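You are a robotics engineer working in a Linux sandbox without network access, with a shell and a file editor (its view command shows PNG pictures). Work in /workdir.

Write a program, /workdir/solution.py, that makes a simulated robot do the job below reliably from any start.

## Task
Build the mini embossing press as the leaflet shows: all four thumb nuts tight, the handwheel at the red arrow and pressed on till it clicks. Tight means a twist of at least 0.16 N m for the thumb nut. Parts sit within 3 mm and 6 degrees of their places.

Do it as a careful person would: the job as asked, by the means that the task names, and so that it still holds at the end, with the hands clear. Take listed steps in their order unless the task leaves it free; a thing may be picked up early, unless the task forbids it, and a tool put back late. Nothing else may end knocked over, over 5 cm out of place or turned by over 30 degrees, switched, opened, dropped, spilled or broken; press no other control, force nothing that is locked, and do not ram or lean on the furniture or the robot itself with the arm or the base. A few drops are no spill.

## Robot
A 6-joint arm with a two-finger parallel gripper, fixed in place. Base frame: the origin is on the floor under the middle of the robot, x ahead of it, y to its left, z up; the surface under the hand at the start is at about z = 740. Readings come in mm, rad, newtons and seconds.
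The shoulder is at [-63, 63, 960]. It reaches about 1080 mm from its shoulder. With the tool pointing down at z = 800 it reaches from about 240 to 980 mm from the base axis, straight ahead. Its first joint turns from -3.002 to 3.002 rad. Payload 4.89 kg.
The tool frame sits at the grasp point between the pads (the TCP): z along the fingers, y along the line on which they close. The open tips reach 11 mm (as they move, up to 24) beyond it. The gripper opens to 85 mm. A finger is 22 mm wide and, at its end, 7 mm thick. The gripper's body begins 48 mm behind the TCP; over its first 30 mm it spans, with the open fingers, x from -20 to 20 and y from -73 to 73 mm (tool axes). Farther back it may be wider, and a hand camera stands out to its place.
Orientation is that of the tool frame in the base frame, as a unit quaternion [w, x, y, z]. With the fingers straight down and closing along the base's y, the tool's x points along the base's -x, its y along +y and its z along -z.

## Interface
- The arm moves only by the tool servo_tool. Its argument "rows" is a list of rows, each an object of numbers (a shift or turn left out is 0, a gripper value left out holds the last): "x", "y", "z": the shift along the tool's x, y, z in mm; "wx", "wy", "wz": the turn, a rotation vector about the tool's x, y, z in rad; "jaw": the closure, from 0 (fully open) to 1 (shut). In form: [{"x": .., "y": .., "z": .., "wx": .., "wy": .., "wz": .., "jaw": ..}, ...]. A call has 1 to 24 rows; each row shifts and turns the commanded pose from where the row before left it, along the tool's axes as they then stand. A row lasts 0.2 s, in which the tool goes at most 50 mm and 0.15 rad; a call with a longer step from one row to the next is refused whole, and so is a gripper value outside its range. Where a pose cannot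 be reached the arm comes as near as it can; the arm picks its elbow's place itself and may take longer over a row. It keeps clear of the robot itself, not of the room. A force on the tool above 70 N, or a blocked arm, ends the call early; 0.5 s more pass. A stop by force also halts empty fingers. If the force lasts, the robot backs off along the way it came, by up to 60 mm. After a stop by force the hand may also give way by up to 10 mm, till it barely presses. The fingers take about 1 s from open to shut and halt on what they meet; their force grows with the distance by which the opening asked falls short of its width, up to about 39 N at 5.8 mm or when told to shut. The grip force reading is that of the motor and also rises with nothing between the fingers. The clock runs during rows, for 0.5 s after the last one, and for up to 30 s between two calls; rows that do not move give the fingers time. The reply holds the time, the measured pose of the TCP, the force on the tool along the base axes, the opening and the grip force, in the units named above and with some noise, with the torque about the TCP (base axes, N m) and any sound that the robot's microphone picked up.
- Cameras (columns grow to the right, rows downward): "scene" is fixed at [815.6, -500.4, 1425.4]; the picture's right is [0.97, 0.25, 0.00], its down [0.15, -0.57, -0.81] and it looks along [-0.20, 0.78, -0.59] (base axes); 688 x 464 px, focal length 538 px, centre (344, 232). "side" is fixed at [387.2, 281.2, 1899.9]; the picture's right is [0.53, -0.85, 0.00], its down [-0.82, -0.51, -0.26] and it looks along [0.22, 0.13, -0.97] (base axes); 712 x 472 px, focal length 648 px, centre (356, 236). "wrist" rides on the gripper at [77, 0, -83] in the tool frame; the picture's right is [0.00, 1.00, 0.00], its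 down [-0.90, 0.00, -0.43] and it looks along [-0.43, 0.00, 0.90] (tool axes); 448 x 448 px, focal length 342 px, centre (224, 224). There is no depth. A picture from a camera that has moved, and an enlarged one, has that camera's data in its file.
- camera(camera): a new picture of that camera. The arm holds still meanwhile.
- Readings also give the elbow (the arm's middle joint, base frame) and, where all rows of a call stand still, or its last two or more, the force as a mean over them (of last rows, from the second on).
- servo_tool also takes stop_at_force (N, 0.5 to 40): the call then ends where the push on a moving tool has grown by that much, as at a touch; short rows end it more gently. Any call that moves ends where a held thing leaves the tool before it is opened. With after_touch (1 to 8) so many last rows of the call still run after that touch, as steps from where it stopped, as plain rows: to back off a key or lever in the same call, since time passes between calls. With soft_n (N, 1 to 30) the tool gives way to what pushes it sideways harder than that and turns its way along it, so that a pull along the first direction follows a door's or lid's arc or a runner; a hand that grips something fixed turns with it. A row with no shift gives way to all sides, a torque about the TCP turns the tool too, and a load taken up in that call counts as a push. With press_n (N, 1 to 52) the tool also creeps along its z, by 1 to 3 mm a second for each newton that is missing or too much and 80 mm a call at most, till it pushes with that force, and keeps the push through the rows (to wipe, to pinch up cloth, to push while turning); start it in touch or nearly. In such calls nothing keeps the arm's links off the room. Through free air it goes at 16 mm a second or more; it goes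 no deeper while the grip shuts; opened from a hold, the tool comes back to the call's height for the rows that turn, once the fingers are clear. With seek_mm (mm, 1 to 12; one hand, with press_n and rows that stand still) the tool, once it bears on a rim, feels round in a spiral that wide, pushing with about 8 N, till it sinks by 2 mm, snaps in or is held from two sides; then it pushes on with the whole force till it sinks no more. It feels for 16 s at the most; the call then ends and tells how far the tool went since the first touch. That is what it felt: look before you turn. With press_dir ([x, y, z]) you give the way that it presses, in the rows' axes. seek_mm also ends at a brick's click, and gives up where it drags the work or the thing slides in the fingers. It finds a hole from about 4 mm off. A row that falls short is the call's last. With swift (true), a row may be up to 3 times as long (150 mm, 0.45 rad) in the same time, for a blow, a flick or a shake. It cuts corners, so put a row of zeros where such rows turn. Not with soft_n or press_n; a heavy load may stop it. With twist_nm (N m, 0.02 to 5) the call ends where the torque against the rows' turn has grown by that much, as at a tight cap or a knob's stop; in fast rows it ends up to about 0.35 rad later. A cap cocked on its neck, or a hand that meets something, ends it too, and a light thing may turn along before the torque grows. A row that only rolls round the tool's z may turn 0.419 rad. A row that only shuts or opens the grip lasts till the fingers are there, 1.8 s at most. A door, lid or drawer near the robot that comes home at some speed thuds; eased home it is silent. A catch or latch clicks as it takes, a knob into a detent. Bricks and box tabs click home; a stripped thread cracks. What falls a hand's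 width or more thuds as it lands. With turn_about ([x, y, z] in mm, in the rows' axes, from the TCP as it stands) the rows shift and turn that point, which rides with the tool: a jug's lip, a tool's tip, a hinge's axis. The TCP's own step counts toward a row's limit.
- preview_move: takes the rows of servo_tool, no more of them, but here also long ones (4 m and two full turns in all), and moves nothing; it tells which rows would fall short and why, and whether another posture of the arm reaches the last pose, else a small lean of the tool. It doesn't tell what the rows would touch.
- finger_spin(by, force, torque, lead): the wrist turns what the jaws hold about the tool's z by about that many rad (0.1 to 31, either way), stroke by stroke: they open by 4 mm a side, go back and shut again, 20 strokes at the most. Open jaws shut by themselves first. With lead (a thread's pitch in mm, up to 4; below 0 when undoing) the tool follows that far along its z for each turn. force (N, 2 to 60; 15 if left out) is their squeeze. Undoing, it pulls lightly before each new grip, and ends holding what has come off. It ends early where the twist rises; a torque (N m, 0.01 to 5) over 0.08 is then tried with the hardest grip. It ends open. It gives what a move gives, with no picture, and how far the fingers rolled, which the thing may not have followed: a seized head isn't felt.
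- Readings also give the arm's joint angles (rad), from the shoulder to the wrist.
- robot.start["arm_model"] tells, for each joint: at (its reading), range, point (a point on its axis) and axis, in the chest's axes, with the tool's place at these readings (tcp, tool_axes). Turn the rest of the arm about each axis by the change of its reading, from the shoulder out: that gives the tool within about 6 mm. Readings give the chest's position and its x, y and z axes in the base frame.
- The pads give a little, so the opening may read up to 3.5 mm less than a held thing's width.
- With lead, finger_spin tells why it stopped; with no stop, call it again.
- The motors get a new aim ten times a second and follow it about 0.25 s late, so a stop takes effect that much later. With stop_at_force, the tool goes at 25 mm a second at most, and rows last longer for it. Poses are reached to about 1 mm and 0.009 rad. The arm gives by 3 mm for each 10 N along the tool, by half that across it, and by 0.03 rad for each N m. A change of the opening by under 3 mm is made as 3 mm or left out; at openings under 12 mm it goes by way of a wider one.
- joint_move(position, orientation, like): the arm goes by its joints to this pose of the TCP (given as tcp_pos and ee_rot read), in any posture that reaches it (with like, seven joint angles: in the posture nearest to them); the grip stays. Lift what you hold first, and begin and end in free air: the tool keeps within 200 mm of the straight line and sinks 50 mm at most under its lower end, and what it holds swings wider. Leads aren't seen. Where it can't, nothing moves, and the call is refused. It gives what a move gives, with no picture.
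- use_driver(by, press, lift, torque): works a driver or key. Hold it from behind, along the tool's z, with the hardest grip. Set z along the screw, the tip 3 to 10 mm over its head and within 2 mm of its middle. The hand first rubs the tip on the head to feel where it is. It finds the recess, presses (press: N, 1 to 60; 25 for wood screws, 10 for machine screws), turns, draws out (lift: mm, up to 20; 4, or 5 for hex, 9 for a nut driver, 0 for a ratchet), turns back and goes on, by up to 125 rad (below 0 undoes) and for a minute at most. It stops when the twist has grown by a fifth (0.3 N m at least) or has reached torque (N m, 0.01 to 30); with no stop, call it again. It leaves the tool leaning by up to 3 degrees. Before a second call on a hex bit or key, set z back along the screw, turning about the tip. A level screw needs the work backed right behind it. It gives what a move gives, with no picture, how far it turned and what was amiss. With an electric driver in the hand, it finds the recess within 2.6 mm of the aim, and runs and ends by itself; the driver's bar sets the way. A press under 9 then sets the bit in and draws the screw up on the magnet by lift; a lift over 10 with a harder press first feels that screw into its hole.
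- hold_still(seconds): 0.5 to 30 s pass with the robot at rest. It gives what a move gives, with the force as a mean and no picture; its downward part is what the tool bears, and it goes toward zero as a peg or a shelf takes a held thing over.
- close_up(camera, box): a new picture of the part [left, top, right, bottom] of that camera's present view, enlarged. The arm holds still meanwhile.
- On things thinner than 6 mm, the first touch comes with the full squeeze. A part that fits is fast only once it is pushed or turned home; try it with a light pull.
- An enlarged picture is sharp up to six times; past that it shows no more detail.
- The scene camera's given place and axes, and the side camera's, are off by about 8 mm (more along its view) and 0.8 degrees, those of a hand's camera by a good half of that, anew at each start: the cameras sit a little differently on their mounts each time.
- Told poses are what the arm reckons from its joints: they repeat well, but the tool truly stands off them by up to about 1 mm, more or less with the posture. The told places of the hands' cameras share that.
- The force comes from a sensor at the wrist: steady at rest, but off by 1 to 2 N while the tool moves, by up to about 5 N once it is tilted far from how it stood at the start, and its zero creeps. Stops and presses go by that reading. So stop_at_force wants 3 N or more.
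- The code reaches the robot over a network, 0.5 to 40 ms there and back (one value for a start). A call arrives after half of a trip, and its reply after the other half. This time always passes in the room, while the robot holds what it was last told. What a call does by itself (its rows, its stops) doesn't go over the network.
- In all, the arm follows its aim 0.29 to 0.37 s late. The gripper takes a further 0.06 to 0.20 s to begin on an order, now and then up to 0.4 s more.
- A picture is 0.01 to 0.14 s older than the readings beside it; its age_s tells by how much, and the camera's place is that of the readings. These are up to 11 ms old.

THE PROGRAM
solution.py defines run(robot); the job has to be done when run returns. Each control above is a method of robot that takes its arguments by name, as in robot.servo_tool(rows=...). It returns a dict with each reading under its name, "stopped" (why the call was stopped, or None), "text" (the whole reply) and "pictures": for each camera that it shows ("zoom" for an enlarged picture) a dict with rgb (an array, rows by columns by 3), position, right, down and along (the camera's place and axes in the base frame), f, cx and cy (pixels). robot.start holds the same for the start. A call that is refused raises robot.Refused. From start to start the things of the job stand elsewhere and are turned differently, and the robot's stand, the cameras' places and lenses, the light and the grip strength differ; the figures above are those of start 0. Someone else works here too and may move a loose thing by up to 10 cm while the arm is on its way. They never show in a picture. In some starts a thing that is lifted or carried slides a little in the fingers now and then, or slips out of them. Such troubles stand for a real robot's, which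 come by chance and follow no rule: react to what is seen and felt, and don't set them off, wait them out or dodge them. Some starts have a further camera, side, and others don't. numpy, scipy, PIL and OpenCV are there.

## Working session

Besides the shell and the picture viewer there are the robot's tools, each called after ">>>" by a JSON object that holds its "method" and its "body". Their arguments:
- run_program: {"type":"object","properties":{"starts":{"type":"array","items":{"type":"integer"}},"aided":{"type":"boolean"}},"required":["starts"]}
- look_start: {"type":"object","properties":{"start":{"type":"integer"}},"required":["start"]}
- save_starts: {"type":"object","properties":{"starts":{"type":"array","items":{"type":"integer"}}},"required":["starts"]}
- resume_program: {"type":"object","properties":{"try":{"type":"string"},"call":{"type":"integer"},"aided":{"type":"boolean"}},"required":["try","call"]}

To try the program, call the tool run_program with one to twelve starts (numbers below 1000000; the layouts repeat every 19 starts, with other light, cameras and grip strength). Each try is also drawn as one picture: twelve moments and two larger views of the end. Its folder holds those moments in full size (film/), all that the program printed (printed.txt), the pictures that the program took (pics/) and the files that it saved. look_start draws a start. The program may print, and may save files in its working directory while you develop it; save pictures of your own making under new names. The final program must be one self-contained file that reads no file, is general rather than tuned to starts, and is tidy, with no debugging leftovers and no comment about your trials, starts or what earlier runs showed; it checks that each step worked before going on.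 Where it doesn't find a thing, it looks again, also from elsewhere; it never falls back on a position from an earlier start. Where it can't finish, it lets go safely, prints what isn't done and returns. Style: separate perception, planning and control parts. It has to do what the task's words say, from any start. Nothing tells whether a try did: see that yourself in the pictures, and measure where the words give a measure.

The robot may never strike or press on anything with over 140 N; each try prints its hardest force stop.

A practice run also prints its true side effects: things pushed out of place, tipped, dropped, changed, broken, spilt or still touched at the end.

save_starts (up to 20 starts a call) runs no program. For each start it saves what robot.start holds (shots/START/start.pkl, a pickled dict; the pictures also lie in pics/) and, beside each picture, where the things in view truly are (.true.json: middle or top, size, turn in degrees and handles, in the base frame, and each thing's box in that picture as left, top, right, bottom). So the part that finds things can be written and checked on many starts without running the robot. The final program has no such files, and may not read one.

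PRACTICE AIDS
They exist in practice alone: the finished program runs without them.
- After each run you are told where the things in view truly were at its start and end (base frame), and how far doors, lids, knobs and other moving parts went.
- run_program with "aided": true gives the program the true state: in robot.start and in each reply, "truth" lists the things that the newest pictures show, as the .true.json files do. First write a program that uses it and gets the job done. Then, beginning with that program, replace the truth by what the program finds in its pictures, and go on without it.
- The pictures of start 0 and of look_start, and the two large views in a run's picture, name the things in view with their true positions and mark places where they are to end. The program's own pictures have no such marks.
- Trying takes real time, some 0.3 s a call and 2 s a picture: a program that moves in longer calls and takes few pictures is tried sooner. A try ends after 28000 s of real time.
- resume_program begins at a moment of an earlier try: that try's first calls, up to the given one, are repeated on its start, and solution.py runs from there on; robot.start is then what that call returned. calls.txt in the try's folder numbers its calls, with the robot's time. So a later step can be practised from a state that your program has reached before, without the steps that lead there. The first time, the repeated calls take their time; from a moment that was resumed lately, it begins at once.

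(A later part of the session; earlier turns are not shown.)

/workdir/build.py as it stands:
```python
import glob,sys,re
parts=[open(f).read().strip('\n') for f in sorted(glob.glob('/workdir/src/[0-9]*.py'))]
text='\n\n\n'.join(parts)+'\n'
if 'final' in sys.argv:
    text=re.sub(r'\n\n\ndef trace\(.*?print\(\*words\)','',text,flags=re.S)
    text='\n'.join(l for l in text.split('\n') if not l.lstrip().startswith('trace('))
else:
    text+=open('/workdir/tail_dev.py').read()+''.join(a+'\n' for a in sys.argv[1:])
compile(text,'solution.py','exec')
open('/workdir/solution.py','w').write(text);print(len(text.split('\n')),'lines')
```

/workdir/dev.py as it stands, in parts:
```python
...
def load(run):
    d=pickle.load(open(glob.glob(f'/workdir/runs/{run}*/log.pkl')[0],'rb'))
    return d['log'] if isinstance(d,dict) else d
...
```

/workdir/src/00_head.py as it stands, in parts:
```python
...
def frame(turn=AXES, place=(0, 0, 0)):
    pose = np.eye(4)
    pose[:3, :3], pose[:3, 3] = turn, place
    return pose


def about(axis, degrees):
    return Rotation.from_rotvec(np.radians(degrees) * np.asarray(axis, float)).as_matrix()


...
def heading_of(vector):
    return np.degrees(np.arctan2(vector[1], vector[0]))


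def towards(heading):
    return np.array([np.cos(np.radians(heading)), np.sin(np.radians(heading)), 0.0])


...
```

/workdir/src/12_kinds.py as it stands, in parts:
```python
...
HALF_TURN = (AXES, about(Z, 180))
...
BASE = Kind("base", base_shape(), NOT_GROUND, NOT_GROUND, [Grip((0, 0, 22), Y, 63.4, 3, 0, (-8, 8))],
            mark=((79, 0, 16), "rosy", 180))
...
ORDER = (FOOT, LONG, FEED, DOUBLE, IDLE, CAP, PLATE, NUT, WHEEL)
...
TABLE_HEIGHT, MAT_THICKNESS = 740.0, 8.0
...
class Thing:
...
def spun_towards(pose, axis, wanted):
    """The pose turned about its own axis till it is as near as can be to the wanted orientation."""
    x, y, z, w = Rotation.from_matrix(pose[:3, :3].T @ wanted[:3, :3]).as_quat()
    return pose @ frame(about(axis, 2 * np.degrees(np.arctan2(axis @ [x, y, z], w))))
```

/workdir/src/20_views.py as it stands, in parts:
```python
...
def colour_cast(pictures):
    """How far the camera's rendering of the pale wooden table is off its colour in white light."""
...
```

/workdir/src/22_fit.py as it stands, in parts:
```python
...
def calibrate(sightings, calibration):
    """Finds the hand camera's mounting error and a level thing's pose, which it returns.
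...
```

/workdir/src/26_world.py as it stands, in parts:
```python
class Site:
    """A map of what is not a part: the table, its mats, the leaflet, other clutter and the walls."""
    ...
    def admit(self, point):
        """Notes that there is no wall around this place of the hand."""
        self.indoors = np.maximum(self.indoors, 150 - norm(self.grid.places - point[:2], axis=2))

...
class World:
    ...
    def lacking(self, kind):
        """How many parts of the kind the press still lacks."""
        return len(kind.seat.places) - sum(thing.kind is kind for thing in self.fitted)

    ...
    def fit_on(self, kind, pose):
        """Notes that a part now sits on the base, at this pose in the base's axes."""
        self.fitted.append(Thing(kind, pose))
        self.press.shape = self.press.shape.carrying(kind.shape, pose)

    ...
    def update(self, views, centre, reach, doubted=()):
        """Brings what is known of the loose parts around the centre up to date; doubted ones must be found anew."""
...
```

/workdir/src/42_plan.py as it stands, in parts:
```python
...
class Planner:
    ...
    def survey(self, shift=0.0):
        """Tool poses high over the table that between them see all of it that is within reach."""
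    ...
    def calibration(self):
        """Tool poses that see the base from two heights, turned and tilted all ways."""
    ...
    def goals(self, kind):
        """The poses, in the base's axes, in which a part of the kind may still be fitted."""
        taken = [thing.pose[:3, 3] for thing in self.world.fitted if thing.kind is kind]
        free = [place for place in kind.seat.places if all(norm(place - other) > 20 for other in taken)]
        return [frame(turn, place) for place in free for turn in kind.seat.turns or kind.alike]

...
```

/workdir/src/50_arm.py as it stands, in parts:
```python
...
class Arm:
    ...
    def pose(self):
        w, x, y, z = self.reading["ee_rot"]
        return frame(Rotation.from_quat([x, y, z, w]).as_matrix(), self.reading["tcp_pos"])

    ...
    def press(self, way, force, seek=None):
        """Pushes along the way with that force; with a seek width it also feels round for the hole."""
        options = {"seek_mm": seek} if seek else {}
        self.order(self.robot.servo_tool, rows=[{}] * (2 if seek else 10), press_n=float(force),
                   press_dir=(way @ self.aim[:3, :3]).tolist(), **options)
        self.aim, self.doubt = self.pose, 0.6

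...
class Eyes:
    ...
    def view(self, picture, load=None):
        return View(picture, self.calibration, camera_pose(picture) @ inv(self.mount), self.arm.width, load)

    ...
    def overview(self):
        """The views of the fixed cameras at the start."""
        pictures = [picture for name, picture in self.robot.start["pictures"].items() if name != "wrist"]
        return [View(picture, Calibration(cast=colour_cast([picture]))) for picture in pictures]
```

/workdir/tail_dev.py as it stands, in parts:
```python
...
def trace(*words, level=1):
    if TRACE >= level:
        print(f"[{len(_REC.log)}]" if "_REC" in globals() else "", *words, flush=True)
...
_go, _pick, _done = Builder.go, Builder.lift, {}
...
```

```bash
cd /workdir; cp old/src_flip/*.py src/; cat src/26_world.py
```

```text
class Site:
    """A map of what is not a part: the table, its mats, the leaflet, other clutter and the walls."""

    LEAFLET_HEIGHT, LEAFLET_DEPTH, LEAFLET_SLOPE = 275, 200, np.tan(np.radians(60))

    def __init__(self, views, things, level):
        self.grid = grid = Grid((-500, -900), (1500, 1300))
        self.level = level = round(16 * level) / 16
        masks = [unhidden(view, things) for view in views]
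        wood, seen = grid.cover(views, masks, ("wood",), level)
        tops = self.groups(opened(self.table_cells(views, masks, wood), 29), 10)
        if not tops:
            raise Setback("the table is not in sight")
        top = np.concatenate(tops)
        table, low, high = grid.filled(top), top.min(0), top.max(0)
        self.area = (depth_in(table) > 10) & (norm(grid.places, axis=2) < 1230)
        self.extent = (low + high) / 2, max(high - low) / 2
        self.heights = np.full(table.shape, level, np.float32)
        brown = grid.cover(views, masks, ("mat",), level + MAT_THICKNESS)[0] > 0.5
        mats = self.add_mats(opened(brown, 4) & (depth_in(table) > 12))

        foreign = cv2.blur(grid.cover(views, masks, NOT_GROUND, level)[0], (9, 9)) > 0.5
        for blob in blobs(opened(table & ndimage.binary_fill_holes(foreign), 31), 0):
            if max(cv2.minAreaRect(grid.places[blob])[1]) > 320:
                self.add_leaflet(grid.places[blob])
            else:
                self.heights = np.maximum(self.heights, level + np.minimum(2 * depth_in(blob), 150))

        plain = np.where(mats, wood < 0.5, (wood > 0.5) | (seen < 0.5)) & (depth_in(table) > 20)
        self.even = ~opened(~plain, 4) & (self.heights == level + MAT_THICKNESS * mats)
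        robot = [350 * towards(heading)[:2] for heading in range(0, 360, 15)]
        self.indoors = depth_in(grid.filled(np.r_[top, robot]))
        self.heights = cv2.dilate(self.heights, np.ones((3, 3), np.uint8))

    def table_cells(self, views, masks, wood):
        """Where the views agree on pale wood; a sheen on the brown floor looks pale from some of them only."""
        if len(views) <= 2:
            return wood > 0.4
        brown = self.grid.cover(views, masks, ("mat",), self.level)[0]
        return (cv2.blur(wood, (7, 7)) > 0.4) & (brown < 0.15)

    def groups(self, mask, gap):
        """The places of the mask's cells, grouped over gaps of twice this width; largest first."""
        return [self.grid.places[blob & mask] for blob in blobs(depth_in(~mask) < gap, 15000)]

    def add_mats(self, brown):
        mats = np.zeros_like(brown)
        for places in self.groups(brown, 20):
            rectangle = cv2.minAreaRect(places)
            if min(rectangle[1]) > 120:
                mats |= self.grid.filled(cv2.boxPoints(rectangle))
        self.heights[mats] += MAT_THICKNESS
        return mats

    def add_leaflet(self, places):
        """The leaflet leans back from its straight foot, which faces the robot."""
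        def straightness(heading):
            depths = places @ towards(heading)[:2]
            return np.sum(depths < depths.min() + 8)

        turn = about(Z, max(heading_of(places.mean(0)) + np.arange(-45, 45, 0.5), key=straightness))[:2, :2]
        depths, sideways = (places @ turn).T
        behind, along = np.moveaxis(self.grid.places @ turn - [np.percentile(depths, 0.5), 0], -1, 0)
        front = sideways[depths < depths.min() + 40]
        under = (along > front.min() - 10) & (along < front.max() + 10) & (behind > -5)
        rise = np.minimum((behind + 5) * self.LEAFLET_SLOPE, self.LEAFLET_HEIGHT)
        self.heights = np.maximum(self.heights, self.level + rise * (under & (behind < self.LEAFLET_DEPTH)))
        self.area &= ~ndimage.binary_dilation(under, iterations=4)

    def admit(self, point):
        """Notes that there is no wall around this place of the hand."""
        self.indoors = np.maximum(self.indoors, 150 - norm(self.grid.places - point[:2], axis=2))

    def ground(self, points):
        return self.grid.read(self.heights, points)

    def clearance(self, points):
        """About how far the points stay from the walls and from all that stands on the table."""
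        ground = self.ground(points)
        flat = ground <= self.level + MAT_THICKNESS
        return np.minimum((points[..., 2] - ground) * np.where(flat, 2, 0.5), self.grid.read(self.indoors, points) - 5)


class World:
    """All that is known of the table: the site, the loose parts, and the press as far as it is built."""

    def __init__(self):
        self.site, self.press, self.loose, self.fitted = None, None, [], []
        self.press_lost, self.blocked = False, []

    @property
    def things(self):
        return self.loose + ([self.press] if self.press else [])

    @property
    def pieces(self):
        """The loose parts, the base and the fitted parts, each by itself."""
        base = self.press.pose
        return self.loose + [Thing(BASE, base)] + [Thing(part.kind, base @ part.pose) for part in self.fitted]

    @property
    def ground(self):
        return self.site.level, self.site.level + MAT_THICKNESS

    def lacking(self, kind):
        """How many parts of the kind the press still lacks."""
        return len(kind.seat.places) - sum(thing.kind is kind for thing in self.fitted)

    def missing(self):
        """The kinds of which a part is neither fitted nor in sight."""
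        return [kind for kind in ORDER if sum(thing.kind is kind for thing in self.loose) < self.lacking(kind)]

    def due(self):
        """The kind to be fitted next, or None; a place that another part covers already is passed over."""
        fitted = [thing.kind for thing in self.fitted]
        return next((kind for kind in ORDER if self.lacking(kind) and COVERS.get(kind) not in fitted), None)

    def fit_on(self, kind, pose):
        """Notes that a part now sits on the base, at this pose in the base's axes."""
        self.fitted.append(Thing(kind, pose))
        self.press.shape = self.press.shape.carrying(kind.shape, pose)

    def loosen(self, part, pose):
        """Notes that a fitted part has come loose and lies at this pose."""
        others, self.fitted, self.press.shape = [other for other in self.fitted if other is not part], [], BASE.shape
        for other in others:
            self.fit_on(other.kind, other.pose)
        self.loose.append(Thing(part.kind, pose))

    def window(self, centre, reach):
        grid = Grid(centre[:2] - reach, centre[:2] + reach)
        return grid, self.site.grid.read(self.site.area, grid.places)

    def find_press(self, views, centre, reach):
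        """Searches for the press. Fitted parts may hide its arrow; then it counts as turned by as little as can be."""
        ground = (self.site.level,) * 2
        found = next(find((BASE,), views, self.loose, *self.window(centre, reach), ground, like=self.press), None)
        if found and self.fitted and found.pose[:3, 0] @ self.press.pose[:3, 0] < 0:
            found.pose = found.pose @ frame(HALF_TURN[1])
        self.press = found or self.press
        return bool(found)

    def confirm(self, thing, views):
        """Fits a known thing anew; tells whether it is still there, or None where the views do not show it."""
        views = best_views(thing, views, self.things, 0.4 if thing is self.press else 0.65)
        if not views:
            return None
        fit = locate(thing, views, self.things, doubt_of(thing, 2, 6))
        trace("  confirm", thing.kind.name, np.round(step_between(thing.pose, fit.pose), 1), round(fit.support, 2), level=2)
        if fit.support > 0.45:
            thing.pose = fit.pose
        return bool(fit.support > 0.45)

    def update(self, views, centre, reach, doubted=()):
        """Brings what is known of the loose parts around the centre up to date; doubted ones must be found anew."""
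        there = self.confirm(self.press, views)
        if there is not None or self.press_lost:
            self.press_lost = not (there or self.find_press(views, self.press.centre, max(reach, 260)))
        verdicts = [(thing, self.confirm(thing, views)) for thing in self.loose]
        self.loose = [thing for thing, there in verdicts if there is None or there and thing not in doubted]
        grid, area = self.window(centre, reach)
        for kinds in LOOKALIKES:
            hints = [thing for thing in doubted if thing not in self.loose and thing.kind in kinds]
            for thing in find(kinds, views, self.things, grid, area, self.ground, hints):
                self.loose.append(thing)
                if thing.kind.axis is X:
                    self.lay_level(thing, views)

    def rests(self, thing):
        """Whether the thing bears on the ground or on another thing, and is not inside of one."""
        points = apply(thing.pose, np.r_[[thing.shape.middle], thing.shape.skin])
        gaps = np.min([piece.shape.solid.distance(apply(inv(piece.pose), points)) for piece in self.pieces], axis=0)
        afloat = (points[:, 2] - self.site.ground(points)).min() - thing.kind.stand
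        return gaps[0] > -4.5 and min(gaps.min(), afloat) < 4

    def add_astray(self, kind, views, centre, reach, hints=()):
        """Searches the views thoroughly for one more part of the kind, wherever it has come to rest."""
        grid, area = self.window(centre, reach)
        found = find_astray(kind, views, self.pieces, grid, area, self.site.level, hints) if views else []
        self.loose += list(itertools.islice(filter(self.rests, found), 1))
        trace("  astray", kind.name, [(np.round(t.centre), np.round(t.pose[2, :3], 2), self.rests(t)) for t in found[:1]])

    def unseated(self, views):
        """Those fitted parts which no post holds that the views show off their seats, each with its present pose."""
        pieces, result = self.pieces, []
        for part, piece in zip(self.fitted, pieces[len(self.loose) + 1:]):
            shown = best_views(piece, views, pieces, 0.25) if part.kind in COVERS else []
            if shown:
                pose = piece.pose
                fit = relocate(piece, shown, pieces, ((3, 2, 4, 3, 6, 2), (5, 5, 6, 5, 6, 5)), pose[:3, :3])
                now = fit.pose if part.kind.axis is None else spun_towards(fit.pose, part.kind.axis, pose)
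                rise = (apply(now, part.shape.hull) - apply(pose, part.shape.hull))[:, 2].max()
                trace("  table", part.kind.name[:4], len(shown), np.round(step_between(pose, now), 1), round(rise, 1), round(fit.support, 2))
                if fit.support > 0.55 and rise > (4 if part.kind.shiny else 3):
                    result.append((part, now))
        return result

    def lay_level(self, roller, views):
        """The ground beneath a roller tells its height better than its picture does."""
        height = self.site.ground(roller.centre) + roller.shape.hull[:, 2].max()
        if abs(roller.pose[2, 0]) < 0.06 and roller.centre[2] < height + 6 and height < self.ground[1] + 16:
            roller.pose = frame(about(Z, heading_of(roller.pose[:, 0])), np.r_[roller.pose[:2, 3], height])
            views = best_views(roller, views, self.things, 0.5)
            roller.pose = locate(roller, views, self.things, doubt_of(roller, 4, 6)).pose if views else roller.pose
```

```bash
cd /workdir; sed -n '60,130p' src/12_kinds.py; cat src/42_plan.py
```

```text
ROLLS = tuple(about(X, angle) for angle in (0, -12, 12))
ROLLER_GRIPS = ([Grip((x, 0, 0), roll @ Y, 30, depth, abs(x) / 8, (0,))
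                 for x in (0, -15, 15, -32, 32, -48, 48) for roll, depth in zip(ROLLS, (7, 5, 5))]
                + [Grip((x, 0, 0), Y, 11.9, 4, 10, (0,)) for x in (-69, 69)])
FEED_GRIPS = ([Grip((x, 0, 44.5), Y, 51.9, 3.5, abs(x) / 12) for x in (0, -15, 15, -30, 30, -42, 42)]
              + [Grip((x, y, 55), X, 6, depth, max(5, abs(y) / 2), tuple(range(-55, 56, 10)))
                 for x in (-51, 51) for y in (0, -10, 10, -20, 20) for depth in (4, 0, -4)]
              + [Grip((x, y, 44.5), Z, 7, 3, 6) for x in (0, -25, 25) for y in (-21, 21)]
              + [Grip((0, 0, 20), X, 70, 4, 4), Grip((0, 0, 15), Y, 26, 5, 3)])
NUT_GRIPS = ([Grip((0, 0, 2), towards(heading), 26.2, depth, k)
              for heading in range(15, 180, 30) for k, depth in enumerate((4, 1, -2))]
             + [Grip((0, 0, 2), towards(heading), 26.2, -1, 2, (135 * side,), -5 * side)
                for heading in range(15, 180, 30) for side in (1, -1)])
WHEEL_GRIPS = ([Grip((0, 0, 19), towards(heading), 23.6, 7, 0, (-30, 30)) for heading in range(0, 180, 30)]
               + [Grip((0, 0, 5.5), towards(heading), 79.5, 9, 25, tuple(np.arange(-172.5, 180, 15)))
                  for heading in range(0, 180, 30)])

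BASE = Kind("base", base_shape(), NOT_GROUND, NOT_GROUND, [Grip((0, 0, 22), Y, 63.4, 3, 0, (-8, 8))],
            mark=((79, 0, 16), "rosy", 180))
FOOT = Kind("foot bearing", block_shape(16.95, (1,)), GREY, DARK_GREY, block_grips(33.9, (-2, -6)),
            Seat(((66, 0, 33), (-66, 0, 33)), 105.4, (148, 113)), (Z, X, -Z, Y), HALF_TURN, tint=("dark",))
LONG = Kind("long drive roller", roller_shape(True), GREY, GREY, ROLLER_GRIPS,
            Seat(((0, 0, 49.7),), 12, (100, 30), turns=ROLLS), axis=X, shiny=True)
FEED = Kind("feed table", feed_shape(), ("teal",), ("teal",), FEED_GRIPS,
            Seat(((0, 45, 16), (0, -45, 16)), 12, (120, 24), 6, 0),
            (Z, -Z, unit(Y + 0.32 * Z), unit(X + 0.46 * Z)), HALF_TURN)
DOUBLE = Kind("double bearing", block_shape(16.95, (1, -1)), ("rosy",), ("rosy",), block_grips(33.9, (-3, -6)),
              Seat(((66, 0, 67), (-66, 0, 67)), 71.4, (114, 79)), (Z, X, Y), HALF_TURN + (about(X, 180), about(Y, 180)))
IDLE = Kind("short idle roller", roller_shape(False), GREY, GREY, ROLLER_GRIPS,
            Seat(((0, 0, 84),), 12, (67, 30), turns=tuple(turn @ roll for turn in HALF_TURN for roll in ROLLS)),
            alike=HALF_TURN, axis=X, shiny=True)
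CAP = Kind("bearing cap", block_shape(9, (-1,)), GREY, DARK_GREY, block_grips(18, (4, 1)),
           Seat(((66, 0, 93), (-66, 0, 93)), 37.4, (80, 45)), (Z, X, -Z), HALF_TURN, tint=("dark",))
PLATE = Kind("handle plate", plate_shape(), ("cream",), ("neutral", "teal"),
             [Grip((0, 0, 32), Y, 15.6, 12, 0, (-30, -15, 0, 15, 30))], Seat(((0, 0, 102),), 19.4, (63, 28)),
             alike=HALF_TURN, stand=10)
NUT = Kind("thumb nut", nut_shape(), ("brass",), ("brass",), NUT_GRIPS,
           Seat(tuple(POSTS + 116 * Z), 12.9, (70, 35), 7, steepest=5), (Z, towards(15), -Z), TWELFTHS, axis=Z)
WHEEL = Kind("handwheel", wheel_shape(), ("rosy",), ("rosy", "neutral"), WHEEL_GRIPS,
             Seat(((91.5, 0, 49.4),), 15, (75, 40), 0, 3, X, tuple(about(Y, 90) @ turn for turn in TWELFTHS), 61),
             (Z, unit(0.15 * X - Z)), mark=((33, 0, 28), "neutral", 5), axis=Z, lean=70)
HANDLE_GRIP = Grip((0, 0, 134), Y, 15.6, 12, 0, (0,))

ORDER = (FOOT, LONG, FEED, DOUBLE, IDLE, CAP, PLATE, NUT, WHEEL)
COVERS = {LONG: DOUBLE, FEED: PLATE, IDLE: CAP}
LOOKALIKES = ((PLATE,), (WHEEL,), (FEED,), (IDLE, LONG), (DOUBLE,), (FOOT, CAP), (NUT,))
TABLE_HEIGHT, MAT_THICKNESS = 740.0, 8.0
THREAD_PITCH, NUT_TORQUE = 1.25, 0.25


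@dataclass(eq=False)
class Thing:
    kind: Kind
    pose: np.ndarray
    shape: Shape = None

    def __post_init__(self):
        self.shape = self.shape or self.kind.shape

    @property
    def centre(self):
        return apply(self.pose, self.shape.middle)


def spun_towards(pose, axis, wanted):
    """The pose turned about its own axis till it is as near as can be to the wanted orientation."""
    x, y, z, w = Rotation.from_matrix(pose[:3, :3].T @ wanted[:3, :3]).as_quat()
    return pose @ frame(about(axis, 2 * np.degrees(np.arctan2(axis @ [x, y, z], w))))
@dataclass
class Grasp:
    """A part's pose in the tool frame, with its width there."""
    hold: np.ndarray
    width: float
    cost: float = 0.0


@dataclass
class Pick:
    """A grasp on a thing. With a twist the fingers come turned about the upright; their squeeze turns a thin thing."""
    thing: Thing
    grasp: Grasp
    twist: float = 0.0
    opening: float = FULL_OPENING
    cost: float = 0.0

    @property
    def tool(self):
        tool = self.thing.pose @ inv(self.grasp.hold)
        tips = frame(place=apply(tool, (tip_reach(self.grasp.width) - 5) * Z))
        return tips @ frame(about(Z, self.twist)) @ inv(tips) @ tool


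@dataclass
class Plan:
    """A pick and where the part then goes: a pose in the base's axes if it is fitted, else one on the table."""
    pick: Pick
    goal: np.ndarray
    fitted: bool
    cost: float = 0.0


@dataclass
class Stroke:
    """A push with shut fingers from a tool pose along a run."""
    start: np.ndarray
    run: np.ndarray


def grasps_of(grips):
    result = []
    for grip in grips:
        down = X if grip.across[2] > 0.9 else unit(grip.across[2] * grip.across - Z)
        for lean, side in itertools.product(grip.leans, (1, -1)):
            z = about(grip.across, lean) @ down
            x = np.cross(grip.across, z)
            place = grip.anchor + z * (grip.depth - tip_reach(grip.width)) + x * grip.slide
            tool = frame(np.column_stack([side * x, side * grip.across, z]), place)
            result.append(Grasp(inv(tool), grip.width, grip.cost))
    return result


def tilt_of(tool):
    return np.degrees(np.arccos(np.clip(-tool[2, 2], -1, 1)))


def way_out(tool):
    """The direction in which open fingers leave a part: as nearly up as their faces allow."""
    return unit(Z - tool[2, 1] * tool[:3, 1])


def resting(shape, turn, place, ground):
    """The pose of a shape that stands on the ground with its middle over the place."""
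    return frame(turn, np.r_[place[:2] - (turn @ shape.middle)[:2], ground - (shape.hull @ turn[2]).min()])


class Planner:
    """Chooses grasps, places, viewpoints and routes that the arm can reach and that keep clear of everything."""

    AMPLE = 20.0

    def __init__(self, kinematics, world, mount):
        self.kinematics, self.world, self.mount = kinematics, world, mount

    def room_for(self, points, things):
        """The least distance, up to an ample one, between the points and the site or the things."""
        least = min(self.AMPLE, self.world.site.clearance(points).min())
        for thing in things if least > 0 else []:
            near = points[points[:, 2] < apply(thing.pose, thing.shape.hull)[:, 2].max() + least]
            near = near[np.square(near - thing.centre).sum(1) < (thing.shape.radius + least) ** 2]
            if len(near):
                least = min(least, thing.shape.solid.distance(apply(inv(thing.pose), near)).min())
        return least

    def clearance(self, tools, opening, things, load=None, slack=1.0, margin=2.5):
        """How clear the hand, the arm and a load stay at these poses; negative if one is out of reach."""
        if not all(self.kinematics.reaches(tool, slack) for tool in tools):
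            return -1.0
        skin, least = hand_shape(round(opening)).skin, self.AMPLE
        groups = [(skin[skin[:, 2] > -30], 0), (skin[skin[:, 2] <= -30], margin)]
        for points, spare in groups + ([(apply(load.pose, load.shape.skin), 0)] if load else []):
            if least > 0:
                swept = np.concatenate([apply(tool, points) for tool in tools])
                least = min(least, self.room_for(swept, things) - spare)
        if least > 0:
            swept = np.concatenate([self.kinematics.undersides(tool) for tool in tools])
            least = min(least, self.room_for(swept, things))
        return least

    def others(self, *excluded):
        return [thing for thing in self.world.things if thing not in excluded]

    # Routes

    def leg(self, start, end, stride):
        """Poses on an even sweep round the robot from one pose to the other, turning as the joints would."""
        kinematics = self.kinematics
        first, last = (np.r_[kinematics.joints(pose), kinematics.polar(pose)] for pose in (start, end))
        for count in itertools.count(int(norm(end[:3, 3] - start[:3, 3]) / stride) + 1):
            poses = [frame(kinematics.orientation(q), kinematics.origin + radius * towards(heading) + height * Z)
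                     for *q, radius, heading, height in np.linspace(first, last, count + 1)]
            steps = np.array([step_between(a, b) for a, b in zip(poses, poses[1:])])
            if norm(steps[:, :3], axis=1).max() <= stride and norm(steps[:, 3:], axis=1).max() < 8:
                return poses[1:]

    def raised(self, tool, height):
        """The pose lifted to that height, and drawn in or out as far as the arm's reach demands."""
        tool = shifted(tool, max(0.0, height - tool[2, 3]) * Z)
        outward = towards(self.kinematics.polar(tool)[1])
        candidates = (shifted(tool, distance * outward) for distance in sorted(range(-240, 200, 12), key=abs))
        return next((pose for pose in candidates if self.kinematics.reaches(pose, 0.5)), None)

    def stairs(self, start, poses, is_free):
        """Waypoints beneath the poses that keep a load as low as it can stay, and rise only where they must."""
        waypoints = []
        for height in np.arange(start[2, 3], poses[0][2, 3] - 20, 20):
            low = list(itertools.takewhile(is_free, (shifted(pose, (height - pose[2, 3]) * Z) for pose in poses)))
            if len(low) > 3:
                waypoints, poses = waypoints + [low[0], low[-1]], poses[len(low) - 1:]
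        return waypoints + [poses[0], poses[-1]]

    def route(self, start, end, opening, load=None):
        """One straight leg, or legs up, across and down that go no higher than need be; None if there are none."""
        def room(*poses):
            return self.clearance(poses, opening, self.world.things, load, 0)

        def beside_press(pose):
            middle = apply(inv(self.world.press.pose) @ pose, load.centre)
            return room(pose) > 17 and (abs(middle[:2]) > BASE.shape.hull.max(0)[:2] + 20).any()

        at_start, at_end = room(start), room(end)
        heights = max(start[2, 3], end[2, 3]) + np.array([0, 25, 50, 80, 120, 170, 230, 300])
        for needed in (14, 5) if at_end > 0 else ():
            if end[2, 3] < start[2, 3] + 40 or not load:
                if room(start, *self.leg(start, end, 16)) >= needed:
                    return [(start, end)]
            for top, over in ((self.raised(start, height), self.raised(end, height)) for height in heights):
                across = [] if top is None or over is None else [top] + self.leg(top, over, 16)
                if (across and room(*across) >= needed
                        and (at_start <= 0 or room(*self.leg(start, top, 16)) >= min(needed, at_start / 2))
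                        and room(*self.leg(over, end, 16)) >= min(needed, at_end / 2)):
                    middle = self.stairs(start, across, beside_press) if load else [top, over]
                    return [leg for leg in itertools.pairwise([start, *middle, end]) if norm(step_between(*leg)) > 0.05]
        return None

    def detour(self, start, end, opening, load=None):
        """A route that first steps aside, from under whatever bars the way up; None if there is none."""
        def room(*poses):
            return self.clearance(poses, opening, self.world.things, load, 0)

        ways = [unit(towards(heading) + rise * Z) for heading in range(0, 360, 30) for rise in (0, 1)]
        needed = min(room(start) - 1, 5)
        ways = [way for way in ways if room(*(shifted(start, run * way) for run in (6, 14, 24))) > needed]
        ways.sort(key=lambda way: -room(*(shifted(start, 24 * way + rise * Z) for rise in range(0, 120, 15))))
        for aside in (shifted(start, 24 * way) for way in ways[:2]):
            legs = self.route(aside, end, opening, load)
            if legs:
                return [(start, aside)] + legs
        return None

    # Viewpoints

    def viewing(self, target, distance, turn):
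        """The tool pose that has the target in the part of the picture that the fingers leave free."""
        sight = turn @ self.mount[:3, :3] @ about(X, 8) @ Z
        return frame(turn, target - distance * sight - turn @ self.mount[:3, 3])

    def viewpoints(self, target, distance, start, count, opening, load, apart=26):
        """Tool poses near the start that look at the target from different sides."""
        outward, here = heading_of(target - self.kinematics.origin), self.kinematics.joints(start)
        rated = []
        for heading, pitch, roll in itertools.product(range(0, 360, 45), (15, 0, -15, -30), (0, -15, 15, -30, 30)):
            tool = self.viewing(target, distance, pointing_down(outward + heading, pitch) @ about(X, roll))
            if self.kinematics.reaches(tool):
                sight = unit(target - apply(tool, self.mount[:3, 3]))
                slant = np.degrees(np.arccos(-sight[2]))
                wrist_roll = abs(self.kinematics.joints(tool) - here)[5]
                rated.append((abs(slant - 24) / 10 + tilt_of(tool) / 25 + wrist_roll, tool, sight))
        chosen = []
        for _, tool, sight in sorted(rated, key=lambda entry: entry[0]):
            if len(chosen) < count and all(sight @ other < np.cos(np.radians(apart)) for _, other in chosen):
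                if self.clearance([tool], opening, self.world.things, load) > 15:
                    chosen.append((tool, sight))
        return [tool for tool, _ in chosen]

    def survey(self, shift=0.0):
        """Tool poses high over the table that between them see all of it that is within reach."""
        site, poses = self.world.site, []
        for radius, target, azimuths in ((490, 565, range(-20, 100, 16)), (660, 850, range(76, -30, -16))):
            for azimuth in np.add(azimuths, shift):
                eye = self.kinematics.origin * [1, 1, 0] + (site.level + 430) * Z + radius * towards(azimuth)
                aim = eye + (target - radius) * towards(azimuth) - 430 * Z
                pitch = np.degrees(np.arcsin(-self.mount[0, 2]) - np.arctan2(target - radius, 430)) - 8
                tool = self.viewing(aim, norm(aim - eye), pointing_down(azimuth, pitch))
                in_room = site.grid.read(site.indoors, np.array([tool[:3, 3], eye, aim])) > [150, 90, 0]
                if in_room.all() and self.clearance([tool], FULL_OPENING, []) > 10:
                    poses.append(tool)
        return poses

    def calibration(self):
< truncated lines 280-287 >
...2, 24)]
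            poses += [tool for tool in options if self.clearance([tool], FULL_OPENING, self.world.things) > 15][:1]
        return poses

    # Picking and placing

    def pick(self, thing, grasp, things, twist=0.0):
        """The pick with the opening that keeps the fingers clearest, or None."""
        tool = Pick(thing, grasp, twist).tool
        if tilt_of(tool) > 62 or abs(tool[2, 1]) > 0.7 or twist and grasp.width > 20:
            return None
        own, shut = thing.shape.solid, hand_shape(round(grasp.width + 3)).skin
        if own.distance(apply(inv(grasp.hold), shut)).min() < 0.3 or self.clearance([tool], grasp.width, things) < 1.5:
            return None
        if twist and self.room_for(apply(tool @ grasp.hold, thing.shape.skin) + 4 * Z, things) <= 0:
            return None
        tools = [shifted(tool, back * way_out(tool)) for back in (0, 14, 30, 55)]
        gaps = np.add((9, 6, 4) if thing.kind is not BASE else (6,), 0.4 * abs(twist))
        openings = {min(grasp.width + 2 * gap, FULL_OPENING) for gap in gaps}
        room, opening = max((self.clearance(tools, opening, things + [thing]), opening) for opening in openings)
        mishaps = sum(np.exp(-norm(step_between(tool, failed)) / 10) for failed in self.world.blocked)
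        cost = grasp.cost + (tilt_of(tool) / 25) ** 2 + 6 / max(room, 1) + 8 * mishaps + abs(twist) / 10
        return Pick(thing, grasp, twist, opening, cost) if room > 1.5 else None

    def picks(self, thing, things=None, twists=(0.0,)):
        things = self.others(thing) if things is None else things
        if thing.kind in (LONG, IDLE):
            thing.pose = spun_towards(thing.pose, X, about(Z, heading_of(thing.pose[:, 0])))
        picks = (self.pick(thing, grasp, things, twist) for grasp in grasps_of(thing.kind.grips) for twist in twists)
        return sorted(filter(None, picks), key=lambda pick: pick.cost)

    def goals(self, kind):
        """The poses, in the base's axes, in which a part of the kind may still be fitted."""
        taken = [thing.pose[:3, 3] for thing in self.world.fitted if thing.kind is kind]
        free = [place for place in kind.seat.places if all(norm(place - other) > 20 for other in taken)]
        return [frame(turn, place) for place in free for turn in kind.seat.turns or kind.alike]

    def room_to_fit(self, kind, grasp, goal, things, press, slack=2.0):
        """How clear the hand stays while it fits a part held so; negative where it cannot."""
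        seat, way = kind.seat, press.pose[:3, :3] @ kind.seat.way
        tool = shifted(press.pose @ goal @ inv(grasp.hold), seat.let_go * way)
        if tilt_of(tool) > seat.steepest + 5 * (2 - slack) or not self.kinematics.reaches(tool, slack):
            return -1.0
        tools = [shifted(tool, back * way) for back in (0, 12, *seat.looks)]
        room = self.clearance(tools, min(grasp.width + 7, FULL_OPENING), things + [press], slack=slack / 2, margin=0)
        if kind is WHEEL and room > 0:
            wheels = np.concatenate([apply(pose @ grasp.hold, kind.shape.skin) for pose in tools])
            room = min(room, self.room_for(wheels, things) - 1)
        return room

    def fitting(self, kind, grasp, things, press=None):
        """The cost and the goal, in the base's axes, of the best way to fit a part held so; or None."""
        options, press = [], press or self.world.press
        for goal in self.goals(kind):
            room = self.room_to_fit(kind, grasp, goal, things, press)
            if room > 0.8:
                tool = press.pose @ goal @ inv(grasp.hold)
                wrist_roll, camera_low = self.kinematics.joints(tool)[5], tool[2, 0] < -0.5
                options.append(((tilt_of(tool) / 15) ** 2 + 3 / room + 0.1 * wrist_roll ** 2 + 2 * camera_low, goal))
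        return min(options, key=lambda option: option[0], default=None)

    def direct(self, picks, things):
        """The best plan that takes a part straight to its place, or None; one held by an edge or rim swings too much."""
        best = None
        for pick in picks:
            if best and pick.cost > best.cost:
                break
            option = 10 < pick.grasp.width < 78 and self.fitting(pick.thing.kind, pick.grasp, things)
            if option and (best is None or pick.cost + option[0] < best.cost):
                best = Plan(pick, option[1], True, pick.cost + option[0])
        return best

    def open_ground(self, things, bare=False):
        """For each cell, how far it is to the nearest thing, edge of a mat or uneven ground."""
        site = self.world.site
        free = site.even & (cv2.morphologyEx(site.heights, cv2.MORPH_GRADIENT, np.ones((3, 3), np.uint8)) == 0)
        for thing in things:
            free &= ~site.grid.filled(apply(thing.pose, thing.shape.hull))
        return depth_in(free & (site.heights == site.level) if bare else free)

    def spots(self, shape, near, things):
        """Free spots for a part that are easy to reach, nearest first."""
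        site = self.world.site
        places, room = site.grid.places[::14, ::14].reshape(-1, 2), self.open_ground(things)[::14, ::14].ravel()
        radius = norm(places - self.kinematics.origin[:2], axis=1)
        cramped, far = np.maximum(shape.radius + 45 - room, 0), np.maximum(radius - 780, 0)
        cost = norm(places - near[:2], axis=1) + 4 * cramped + 2 * far
        fine = (room > shape.radius + 6) & (radius > 420) & (radius < 860)
        return places[fine][np.argsort(cost[fine])]

    def putting_down(self, thing, grasp, up, spots, things, then_fit):
        """A pose on one of the spots in which a part held so can be left with that side up; or None.

        With then_fit, up to so many such poses are tried for one from which the part can go straight to its place.
        """
        rest, outward = upright(up), heading_of(thing.centre - self.kinematics.origin)
        tool = frame(rest) @ inv(grasp.hold)
        lean = tilt_of(tool) - (59 if tool[2, 0] > 0 else 45)
        if up[2] > 0.9 and 0 < lean < thing.kind.lean:
            rest, then_fit = about(unit(np.cross(Z, tool[:3, 2])), lean) @ rest, 0
        if tilt_of(frame(rest) @ inv(grasp.hold)) > 60 or abs((rest @ grasp.hold[1, :3])[2]) > 0.45:
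            return None
        facing = heading_of(rest @ grasp.hold[1, :3]) - 90
        for spot, heading in itertools.product(spots, (0, 45, -45, 90, -90, 135, -135, 180)):
            pose = resting(thing.shape, about(Z, outward + heading - facing) @ rest, spot, self.world.site.ground(spot))
            tool = pose @ inv(grasp.hold)
            if self.clearance([tool], grasp.width, [], slack=2) < 1.5:
                continue
            tools = [shifted(tool, back * way_out(tool)) for back in (0, 25, 60)]
            if self.clearance(tools, min(grasp.width + 10, FULL_OPENING), things) > 1.5:
                loose = [other for other in things if other is not self.world.press]
                if not then_fit or self.direct(self.picks(Thing(thing.kind, pose), things), loose):
                    return pose
                then_fit -= 1
                if not then_fit:
                    break
        return None

    def ups_of(self, thing):
        """How far the part is from upright, and the ways it may rest, each with that same measure, best first."""
        def askew(up):
            return np.degrees(np.arccos(np.clip(max((turn @ up)[2] for turn in thing.kind.alike), -1, 1)))

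        ups = np.unique(np.round([turn @ up for up in thing.kind.ups for turn in thing.kind.alike], 6) + 0.0, axis=0)
        return askew(thing.pose[2, :3]), sorted(((askew(up), unit(up)) for up in ups), key=lambda pair: pair[0])

    def indirect(self, picks, aside=None):
        """A plan that leaves a part easier to take than it is now, or else aside from a point; or None."""
        if not picks:
            return None
        thing = picks[0].thing
        things, (now, ups) = self.others(thing), self.ups_of(thing)
        spots = self.spots(thing.shape, thing.centre, things)
        if aside is not None:
            spots = spots[norm(spots - aside[:2], axis=1) > 150]
        for askew, up in ups:
            if askew < 1 or askew < now - 40 or aside is not None:
                leans = [pick.cost + (tilt_of(frame(upright(up)) @ inv(pick.grasp.hold)) / 25) ** 2 for pick in picks]
                then_fit = 3 if askew < 1 and aside is None else 0
                for index in np.argsort(leans)[:8]:
                    pose = self.putting_down(thing, picks[index].grasp, up, spots[:10], things, then_fit)
                    if pose is not None:
                        return Plan(picks[index], pose, False, leans[index] + 10)
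        return None

    def clearing(self, thing, picks):
        """A plan that takes a neighbour of the part, or of the press, out of the hand's way; or None."""
        def carries(other):
            beneath = thing.centre - np.outer(np.arange(0, 60, 3), Z)
            return other.shape.solid.distance(apply(inv(other.pose), beneath)).min() < 3

        press = self.world.press
        neighbours = [other for other in self.others(thing, press) if not carries(other)]
        for point in (thing.centre, press.centre):
            for other in sorted(neighbours, key=lambda other: norm(other.centre - point))[:3]:
                rest = self.others(thing, other, press)
                freed = self.picks(thing, rest + [press])
                plan = (freed and not picks or self.direct(freed, rest)) and self.indirect(self.picks(other), point)
                if plan:
                    return plan
        crowd = [other for other in neighbours
                 if not picks and norm(other.centre - thing.centre) < thing.shape.radius + other.shape.radius + 30]
        return next(filter(None, (self.indirect(self.picks(other), thing.centre) for other in crowd)), None)

    def plan(self, thing):
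        """The next move for this part: to its place, to a better rest, a neighbour's, or else onto open ground."""
        picks = self.picks(thing)
        return (self.direct(picks, self.others(thing, self.world.press)) or self.indirect(picks)
                or self.clearing(thing, picks)
                or self.indirect(picks or self.picks(thing, twists=(-15, 15, -30, 30)), thing.centre))

    # Pushing with shut fingers

    def stroke(self, tip, run, pushed, things):
        """The most upright stroke that takes the finger tips from that point along the run; or None."""
        for pitch, heading in itertools.product((0, 20, -20, 40, 55), range(0, 360, 45)):
            turn = pointing_down(heading_of(pushed.pose[:, 0]) + heading, pitch)
            start = frame(turn, tip - tip_reach(0) * turn[:, 2] + 11 * abs(turn[2, 0]) * Z)
            if (self.clearance([shifted(start, height * Z) for height in (0, 20, 40)], 0, things + [pushed]) > 1.5
                    and self.clearance([shifted(start, share * run) for share in (0.3, 0.6, 1)], 0, things) > 1):
                return Stroke(start, run)
        return None

    def shoves(self, thing):
        """Strokes that push a part along its ground, not out of reach; first those after which it can be taken."""
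        things, points, rated = self.others(thing), apply(thing.pose, thing.shape.skin), []
        lowest, ways = points[:, 2].min(), map(towards, heading_of(thing.pose[:, 0]) + np.arange(0, 360, 30))
        for way, distance in itertools.product(ways, (14, 30, 70)):
            if min(self.room_for(points + share * distance * way + 4 * Z, things) for share in (0.3, 0.6, 1)) > 0:
                back = ((thing.centre - points) @ way).max()
                paths = ((np.r_[(thing.centre - (back + gap) * way)[:2], height], (gap - 9 + distance) * way)
                         for height in (lowest + 4, thing.centre[2]) for gap in (15, 40))
                stroke = next(filter(None, (self.stroke(tip, run, thing, things) for tip, run in paths)), None)
                moved = Thing(thing.kind, shifted(thing.pose, distance * way))
                if stroke and self.world.site.grid.read(self.world.site.area, moved.centre + 40 * way):
                    picks, radius = self.picks(moved, things), self.kinematics.polar(moved.pose)[0]
                    if picks or radius < max(900, self.kinematics.polar(thing.pose)[0]):
                        rated.append(((picks[0].cost if picks else 50) + radius / 100, stroke))
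        return [stroke for _, stroke in sorted(rated, key=lambda pair: pair[0])]

    # The base's own place

    def suits(self, pose):
        """Whether the hand can work on all four posts and press the wheel on with the base at this pose."""
        press = Thing(BASE, pose, self.world.press.shape)
        over_posts = [frame(pointing_down(heading_of(post - self.kinematics.origin) + turn), post)
                      for post in apply(pose, POSTS + 140 * Z) for turn in (-135, -45, 45, 135)]
        wheel = apply(pose, [(x, y, 0) for x in (90, 115, 140, 165) for y in (-22, 22)])
        site = self.world.site
        return ((site.ground(wheel) == site.level).all() and self.clearance(over_posts, 40, [], slack=3) > 10 and
                any(self.fitting(WHEEL, grasp, [], press) for grasp in grasps_of(WHEEL.grips[3:4])))

    def suits_well(self, pose):
        return all(self.suits(nudged(pose, np.array([0, 0, 0, 0, 0, angle]))) for angle in (0, -5, 5))

    def press_picks(self):
        """The ways to lift the press: by a socket while that is free, by the handle once the nuts are on."""
        grips = BASE.grips if self.world.lacking(NUT) else [HANDLE_GRIP]
        return list(filter(None, (self.pick(self.world.press, grasp, self.world.loose) for grasp in grasps_of(grips))))

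    def press_move(self):
        """A plan that sets the base down where it suits, moving it as little as can be; or None."""
        press, site, loose, picks = self.world.press, self.world.site, self.world.loose, self.press_picks()
        room, rated = self.open_ground(loose, bare=True), []
        rim = np.array([(85 * x, 75 * y, 0) for x in np.linspace(-1, 1, 9) for y in np.linspace(-1, 1, 9)])
        shifts = np.array([(x, y, 0) for x in range(-180, 181, 12) for y in range(-180, 181, 12)], float)
        for angle in range(-180, 180, 10):
            turned = nudged(press.pose, np.array([0, 0, 0, 0, 0, angle]))
            least = site.grid.read(room, apply(turned, rim) + shifts[:, None]).min(1)
            costs = norm(shifts, axis=1) + abs(angle) / 2 + 4 * np.maximum(30 - least, 0)
            rated += [(costs[k], shifted(turned, shifts[k])) for k in np.flatnonzero(least > 8)]
        for cost, pose in sorted(rated, key=lambda pair: pair[0])[:4000]:
            if self.suits_well(pose):
                for pick in sorted(picks, key=lambda pick: pick.cost):
                    if self.pick(Thing(BASE, pose, press.shape), pick.grasp, loose):
                        return Plan(pick, pose, False, cost)
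        return None
```

```bash
cd /workdir; cat >> tail_dev.py <<'E'
BUILT = None  # (start, x, y, heading): resumed from a try without a log, with all but the wheel fitted
_get_ready2, _run2 = get_ready, run
def get_ready(builder):
    if not BUILT:
        return _get_ready2(builder)
    world, arm = builder.world, builder.arm
    world.site = Site(builder.eyes.overview(), [], TABLE_HEIGHT); world.site.admit(arm.pose[:3, 3])
    arm.reading = _done["now"]; arm.aim = arm.pose
    world.press = Thing(BASE, frame(about(Z, BUILT[3]), (BUILT[1], BUILT[2], 740.0)))
    for kind in ORDER[:-1]:
        while world.lacking(kind): world.fit_on(kind, builder.planner.goals(kind)[0])
    views = builder.survey(0)
    builder.eyes.calibration.cast = colour_cast([{"rgb": view.rgb} for view in views])
    world.site = Site(views, world.things, TABLE_HEIGHT)
    builder.calibrate()
    world.press.pose = spun_towards(world.press.pose, Z, world.press.pose)
    if world.press.pose[:3, 0] @ towards(BUILT[3]) < 0: world.press.pose = world.press.pose @ frame(HALF_TURN[1])
    world.site = Site(views, world.things, world.press.pose[2, 3])
    world.update(views, *world.site.extent)
    world.site = Site(views, world.things, world.site.level)
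    trace("BUILT", np.round(world.press.pose[:3, 3], 1), round(heading_of(world.press.pose[:, 0]), 1), [(t.kind.name, np.round(t.centre), np.round(t.pose[2, :3], 2)) for t in world.loose])
def run(robot):
    if BUILT:
        import pickle, types
        _done["now"] = robot.start
        class R:
            start, Refused = pickle.load(open(f"/workdir/shots/{BUILT[0]}/start.pkl", "rb")), robot.Refused
            def __getattr__(self, name): return getattr(robot, name)
        return _run2(R())
    return _run2(robot)
E
python build.py 'BUILT=(190,681,397,-151)'
```

```text
2801 lines
```

>>> {"method": "resume_program", "body": {"try": "045_start190", "call": 648}}

```text
start 190: the program ran to its end; ended at 1962 s after 134 calls; force stops 0; side effects: none; picture: runs/047_start190/film.png
truly, at the start (base frame, mm): press base middle [682.0, 397.0, 801.0], turned 69.0 degrees; foot bearing middle [486.0, 443.0, 765.0], turned -64.0 degrees; foot bearing middle [570.0, 516.0, 765.0], turned -45.0 degrees; double bearing middle [325.0, 420.0, 749.0], turned -135.0 degrees; double bearing middle [528.0, 559.0, 765.0], turned -45.0 degrees; bearing cap middle [463.0, 535.0, 757.0], turned -135.0 degrees; bearing cap middle [598.0, 632.0, 753.0], turned -65.0 degrees; long drive roller middle [753.0, 36.0, 763.0], turned 49.0 degrees; short idle roller middle [779.0, 89.0, 763.0], turned 49.0 degrees; feed table middle [833.0, 290.0, 779.0], turned -170.0 degrees; feed table middle [1047.0, 320.0, 771.0], turned -102.0 degrees; handle plate middle [798.0, 170.0, 776.0], turned -41.0 degrees; thumb nut middle [353.0, 528.0, 755.0], turned -153.0 degrees; thumb nut middle [373.0, 571.0, 755.0], turned -135.0 degrees; thumb nut middle [419.0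, 617.0, 755.0], turned -135.0 degrees; thumb nut middle [482.0, 673.0, 755.0], turned 48.0 degrees
truly, at the end (base frame, mm): press base middle [682.0, 398.0, 801.0], turned -151.0 degrees; foot bearing middle [741.0, 430.0, 773.0], turned -151.0 degrees; foot bearing middle [624.0, 366.0, 773.0], turned -151.0 degrees; double bearing middle [624.0, 366.0, 807.0], turned 29.0 degrees; double bearing middle [741.0, 430.0, 807.0], turned -151.0 degrees; bearing cap middle [740.0, 430.0, 833.0], turned -151.0 degrees; bearing cap middle [624.0, 365.0, 833.0], turned -151.0 degrees; long drive roller middle [671.0, 391.0, 789.0], turned 119.0 degrees; short idle roller middle [683.0, 398.0, 823.0], turned 119.0 degrees; feed table middle [660.0, 437.0, 787.0], turned -151.0 degrees; feed table middle [704.0, 359.0, 787.0], turned -151.0 degrees; handle plate middle [682.0, 398.0, 860.0], turned -151.0 degrees; thumb nut middle [611.0, 390.0, 856.0], turned 140.0 degrees; thumb nut middle [727.0, 454.0, 856.0], turned 129.0 degrees; thumb nut middle [638.0, 342.0, 856.0], turned -148.0 degrees; thumb nut middle [753.0, 406.0, 856.0], turned 92.0 degrees
Setback: the handwheel is not where it was.
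The press is built.
real s 145 cpu 33 calls 134 pictures 51
```

```bash
cd /workdir; cut -c1-200 runs/047_start190/trace.txt | head -60; ls runs/047_start190/film
```

```text
[46] calibrated 12 [-4.75 -0.13  4.3   0.06 -0.12 -0.18] [681.2 396.9 739.6] -150.8
[46] BUILT [680.9 397.2 739.5] -150.8 [('handwheel', array([982., 581., 756.]), array([ 0.35,  0.09, -0.93])), ('handwheel', array([1033.,  622.,  751.]), array([ 0.1 ,  0.08, -0.99])), ('handwheel', 
[46] SNAP
[50] handwheel [563. 327. 751.] [ 0.14 -0.01 -0.99] tilt 8 w 79.5 85 cost 37.6 put [452. 474. 777.]
[54]   recheck [-0.3  0.1  0.  -0.2 -0.1  4.1] 0.87
[56]   recheck [ 0.2 -0.2  0.4  0.4  0.  -1.2] 0.85
[57]   width 78.8 of 79.5
[61]   hold [-0.51  0.06  0.99 -1.36  2.41  0.18] 0.9
[65]   hold [ 0.01  0.02  0.03 -0.09  0.04  0.01] 0.88
[67]    stop: stopped in row 11: the force on the tool changed by as much as was asked; the commanded pose now lies on the row's line, as far along as the tool got [450.9 473.7 775.2] [-0.1  0.5  1.4]
[70] SNAP
[74] handwheel [451. 472. 759.] [ 0.14 -0.04 -0.99] tilt 60 w 79.5 85 cost 63.6 put [442. 460. 784.]
[77]   recheck [-0.4 -0.5  0.5 -0.4 -0.5  2.6] 0.9
[79]   recheck [ 0.2  1.  -1.4  0.   0.7  1.6] 0.92
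[80]   width 79.6 of 79.5
[83]   hold [0.65 0.32 1.25 0.08 1.8  0.2 ] 0.8
[85]   hold [ 0.31 -0.01 -0.06 -0.1  -0.99 -0.24] 0.89
[87]    stop: stopped in row 9: the force on the tool changed by as much as was asked; the commanded pose now lies on the row's line, as far along as the tool got [443.4 461.8 791.4] [-1.1  0.3  0.7] 
[90] SNAP
[94]   astray handwheel []
Setback: the handwheel is not where it was.
[100] sought; missing []
[100] SNAP
[104] handwheel [426. 437. 764.] [-0. -0.  1.] tilt 30 w 23.6 36 cost 21.0 fit [92.  0. 49.]
[107]   recheck [-0.1 -0.5  0.4 -0.2  0.   0.2] 0.85
[109]   recheck [-0.1  0.4  0.1 -0.  -0.1  0.2] 0.86
[110]   width 24.2 of 23.6
[113]   hold [-0.05  0.26  0.66 -0.17  0.52 -0.1 ] 0.86
[116]   hold [-0.17  0.03  0.21  0.1  -0.03  0.06] 0.84
[116]   base 73 [ 0.3  -0.42  0.25 -0.01 -0.    0.04] 0.67
[119]   hold [ 0.03  0.01 -0.06 -0.05 -0.03 -0.03] 0.84
[119]   base 175 [ 0.1  -0.43  0.44 -0.01  0.01  0.02] 0.68
[121] heard: snap
[121]   slide short -2.0 force [-5.  -1.3  1.4] off [ 1.7  1.1  0.1  0.  -0.2 -0.1]
[125]   sits [-0.8  0.   0.1 -0.   0.2 -0. ] 0.85 base [ 0.4 -0.1 -0.  -0. ]
[125] == handwheel done at 1946.2
[133]   table feed 2 [ 0.6  0.   0.4  0.2 -0.5  0. ] 1.0 0.84
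[133]   table feed 2 [ 0.7  0.8 -0.5  0.6 -0.9  0.2] 0.5 0.83
The press is built.
00_0s.png
01_49s.png
02_112s.png
03_179s.png
04_255s.png
05_411s.png
06_575s.png
07_833s.png
08_1033s.png
09_1356s.png
10_1662s.png
11_1962s.png
```

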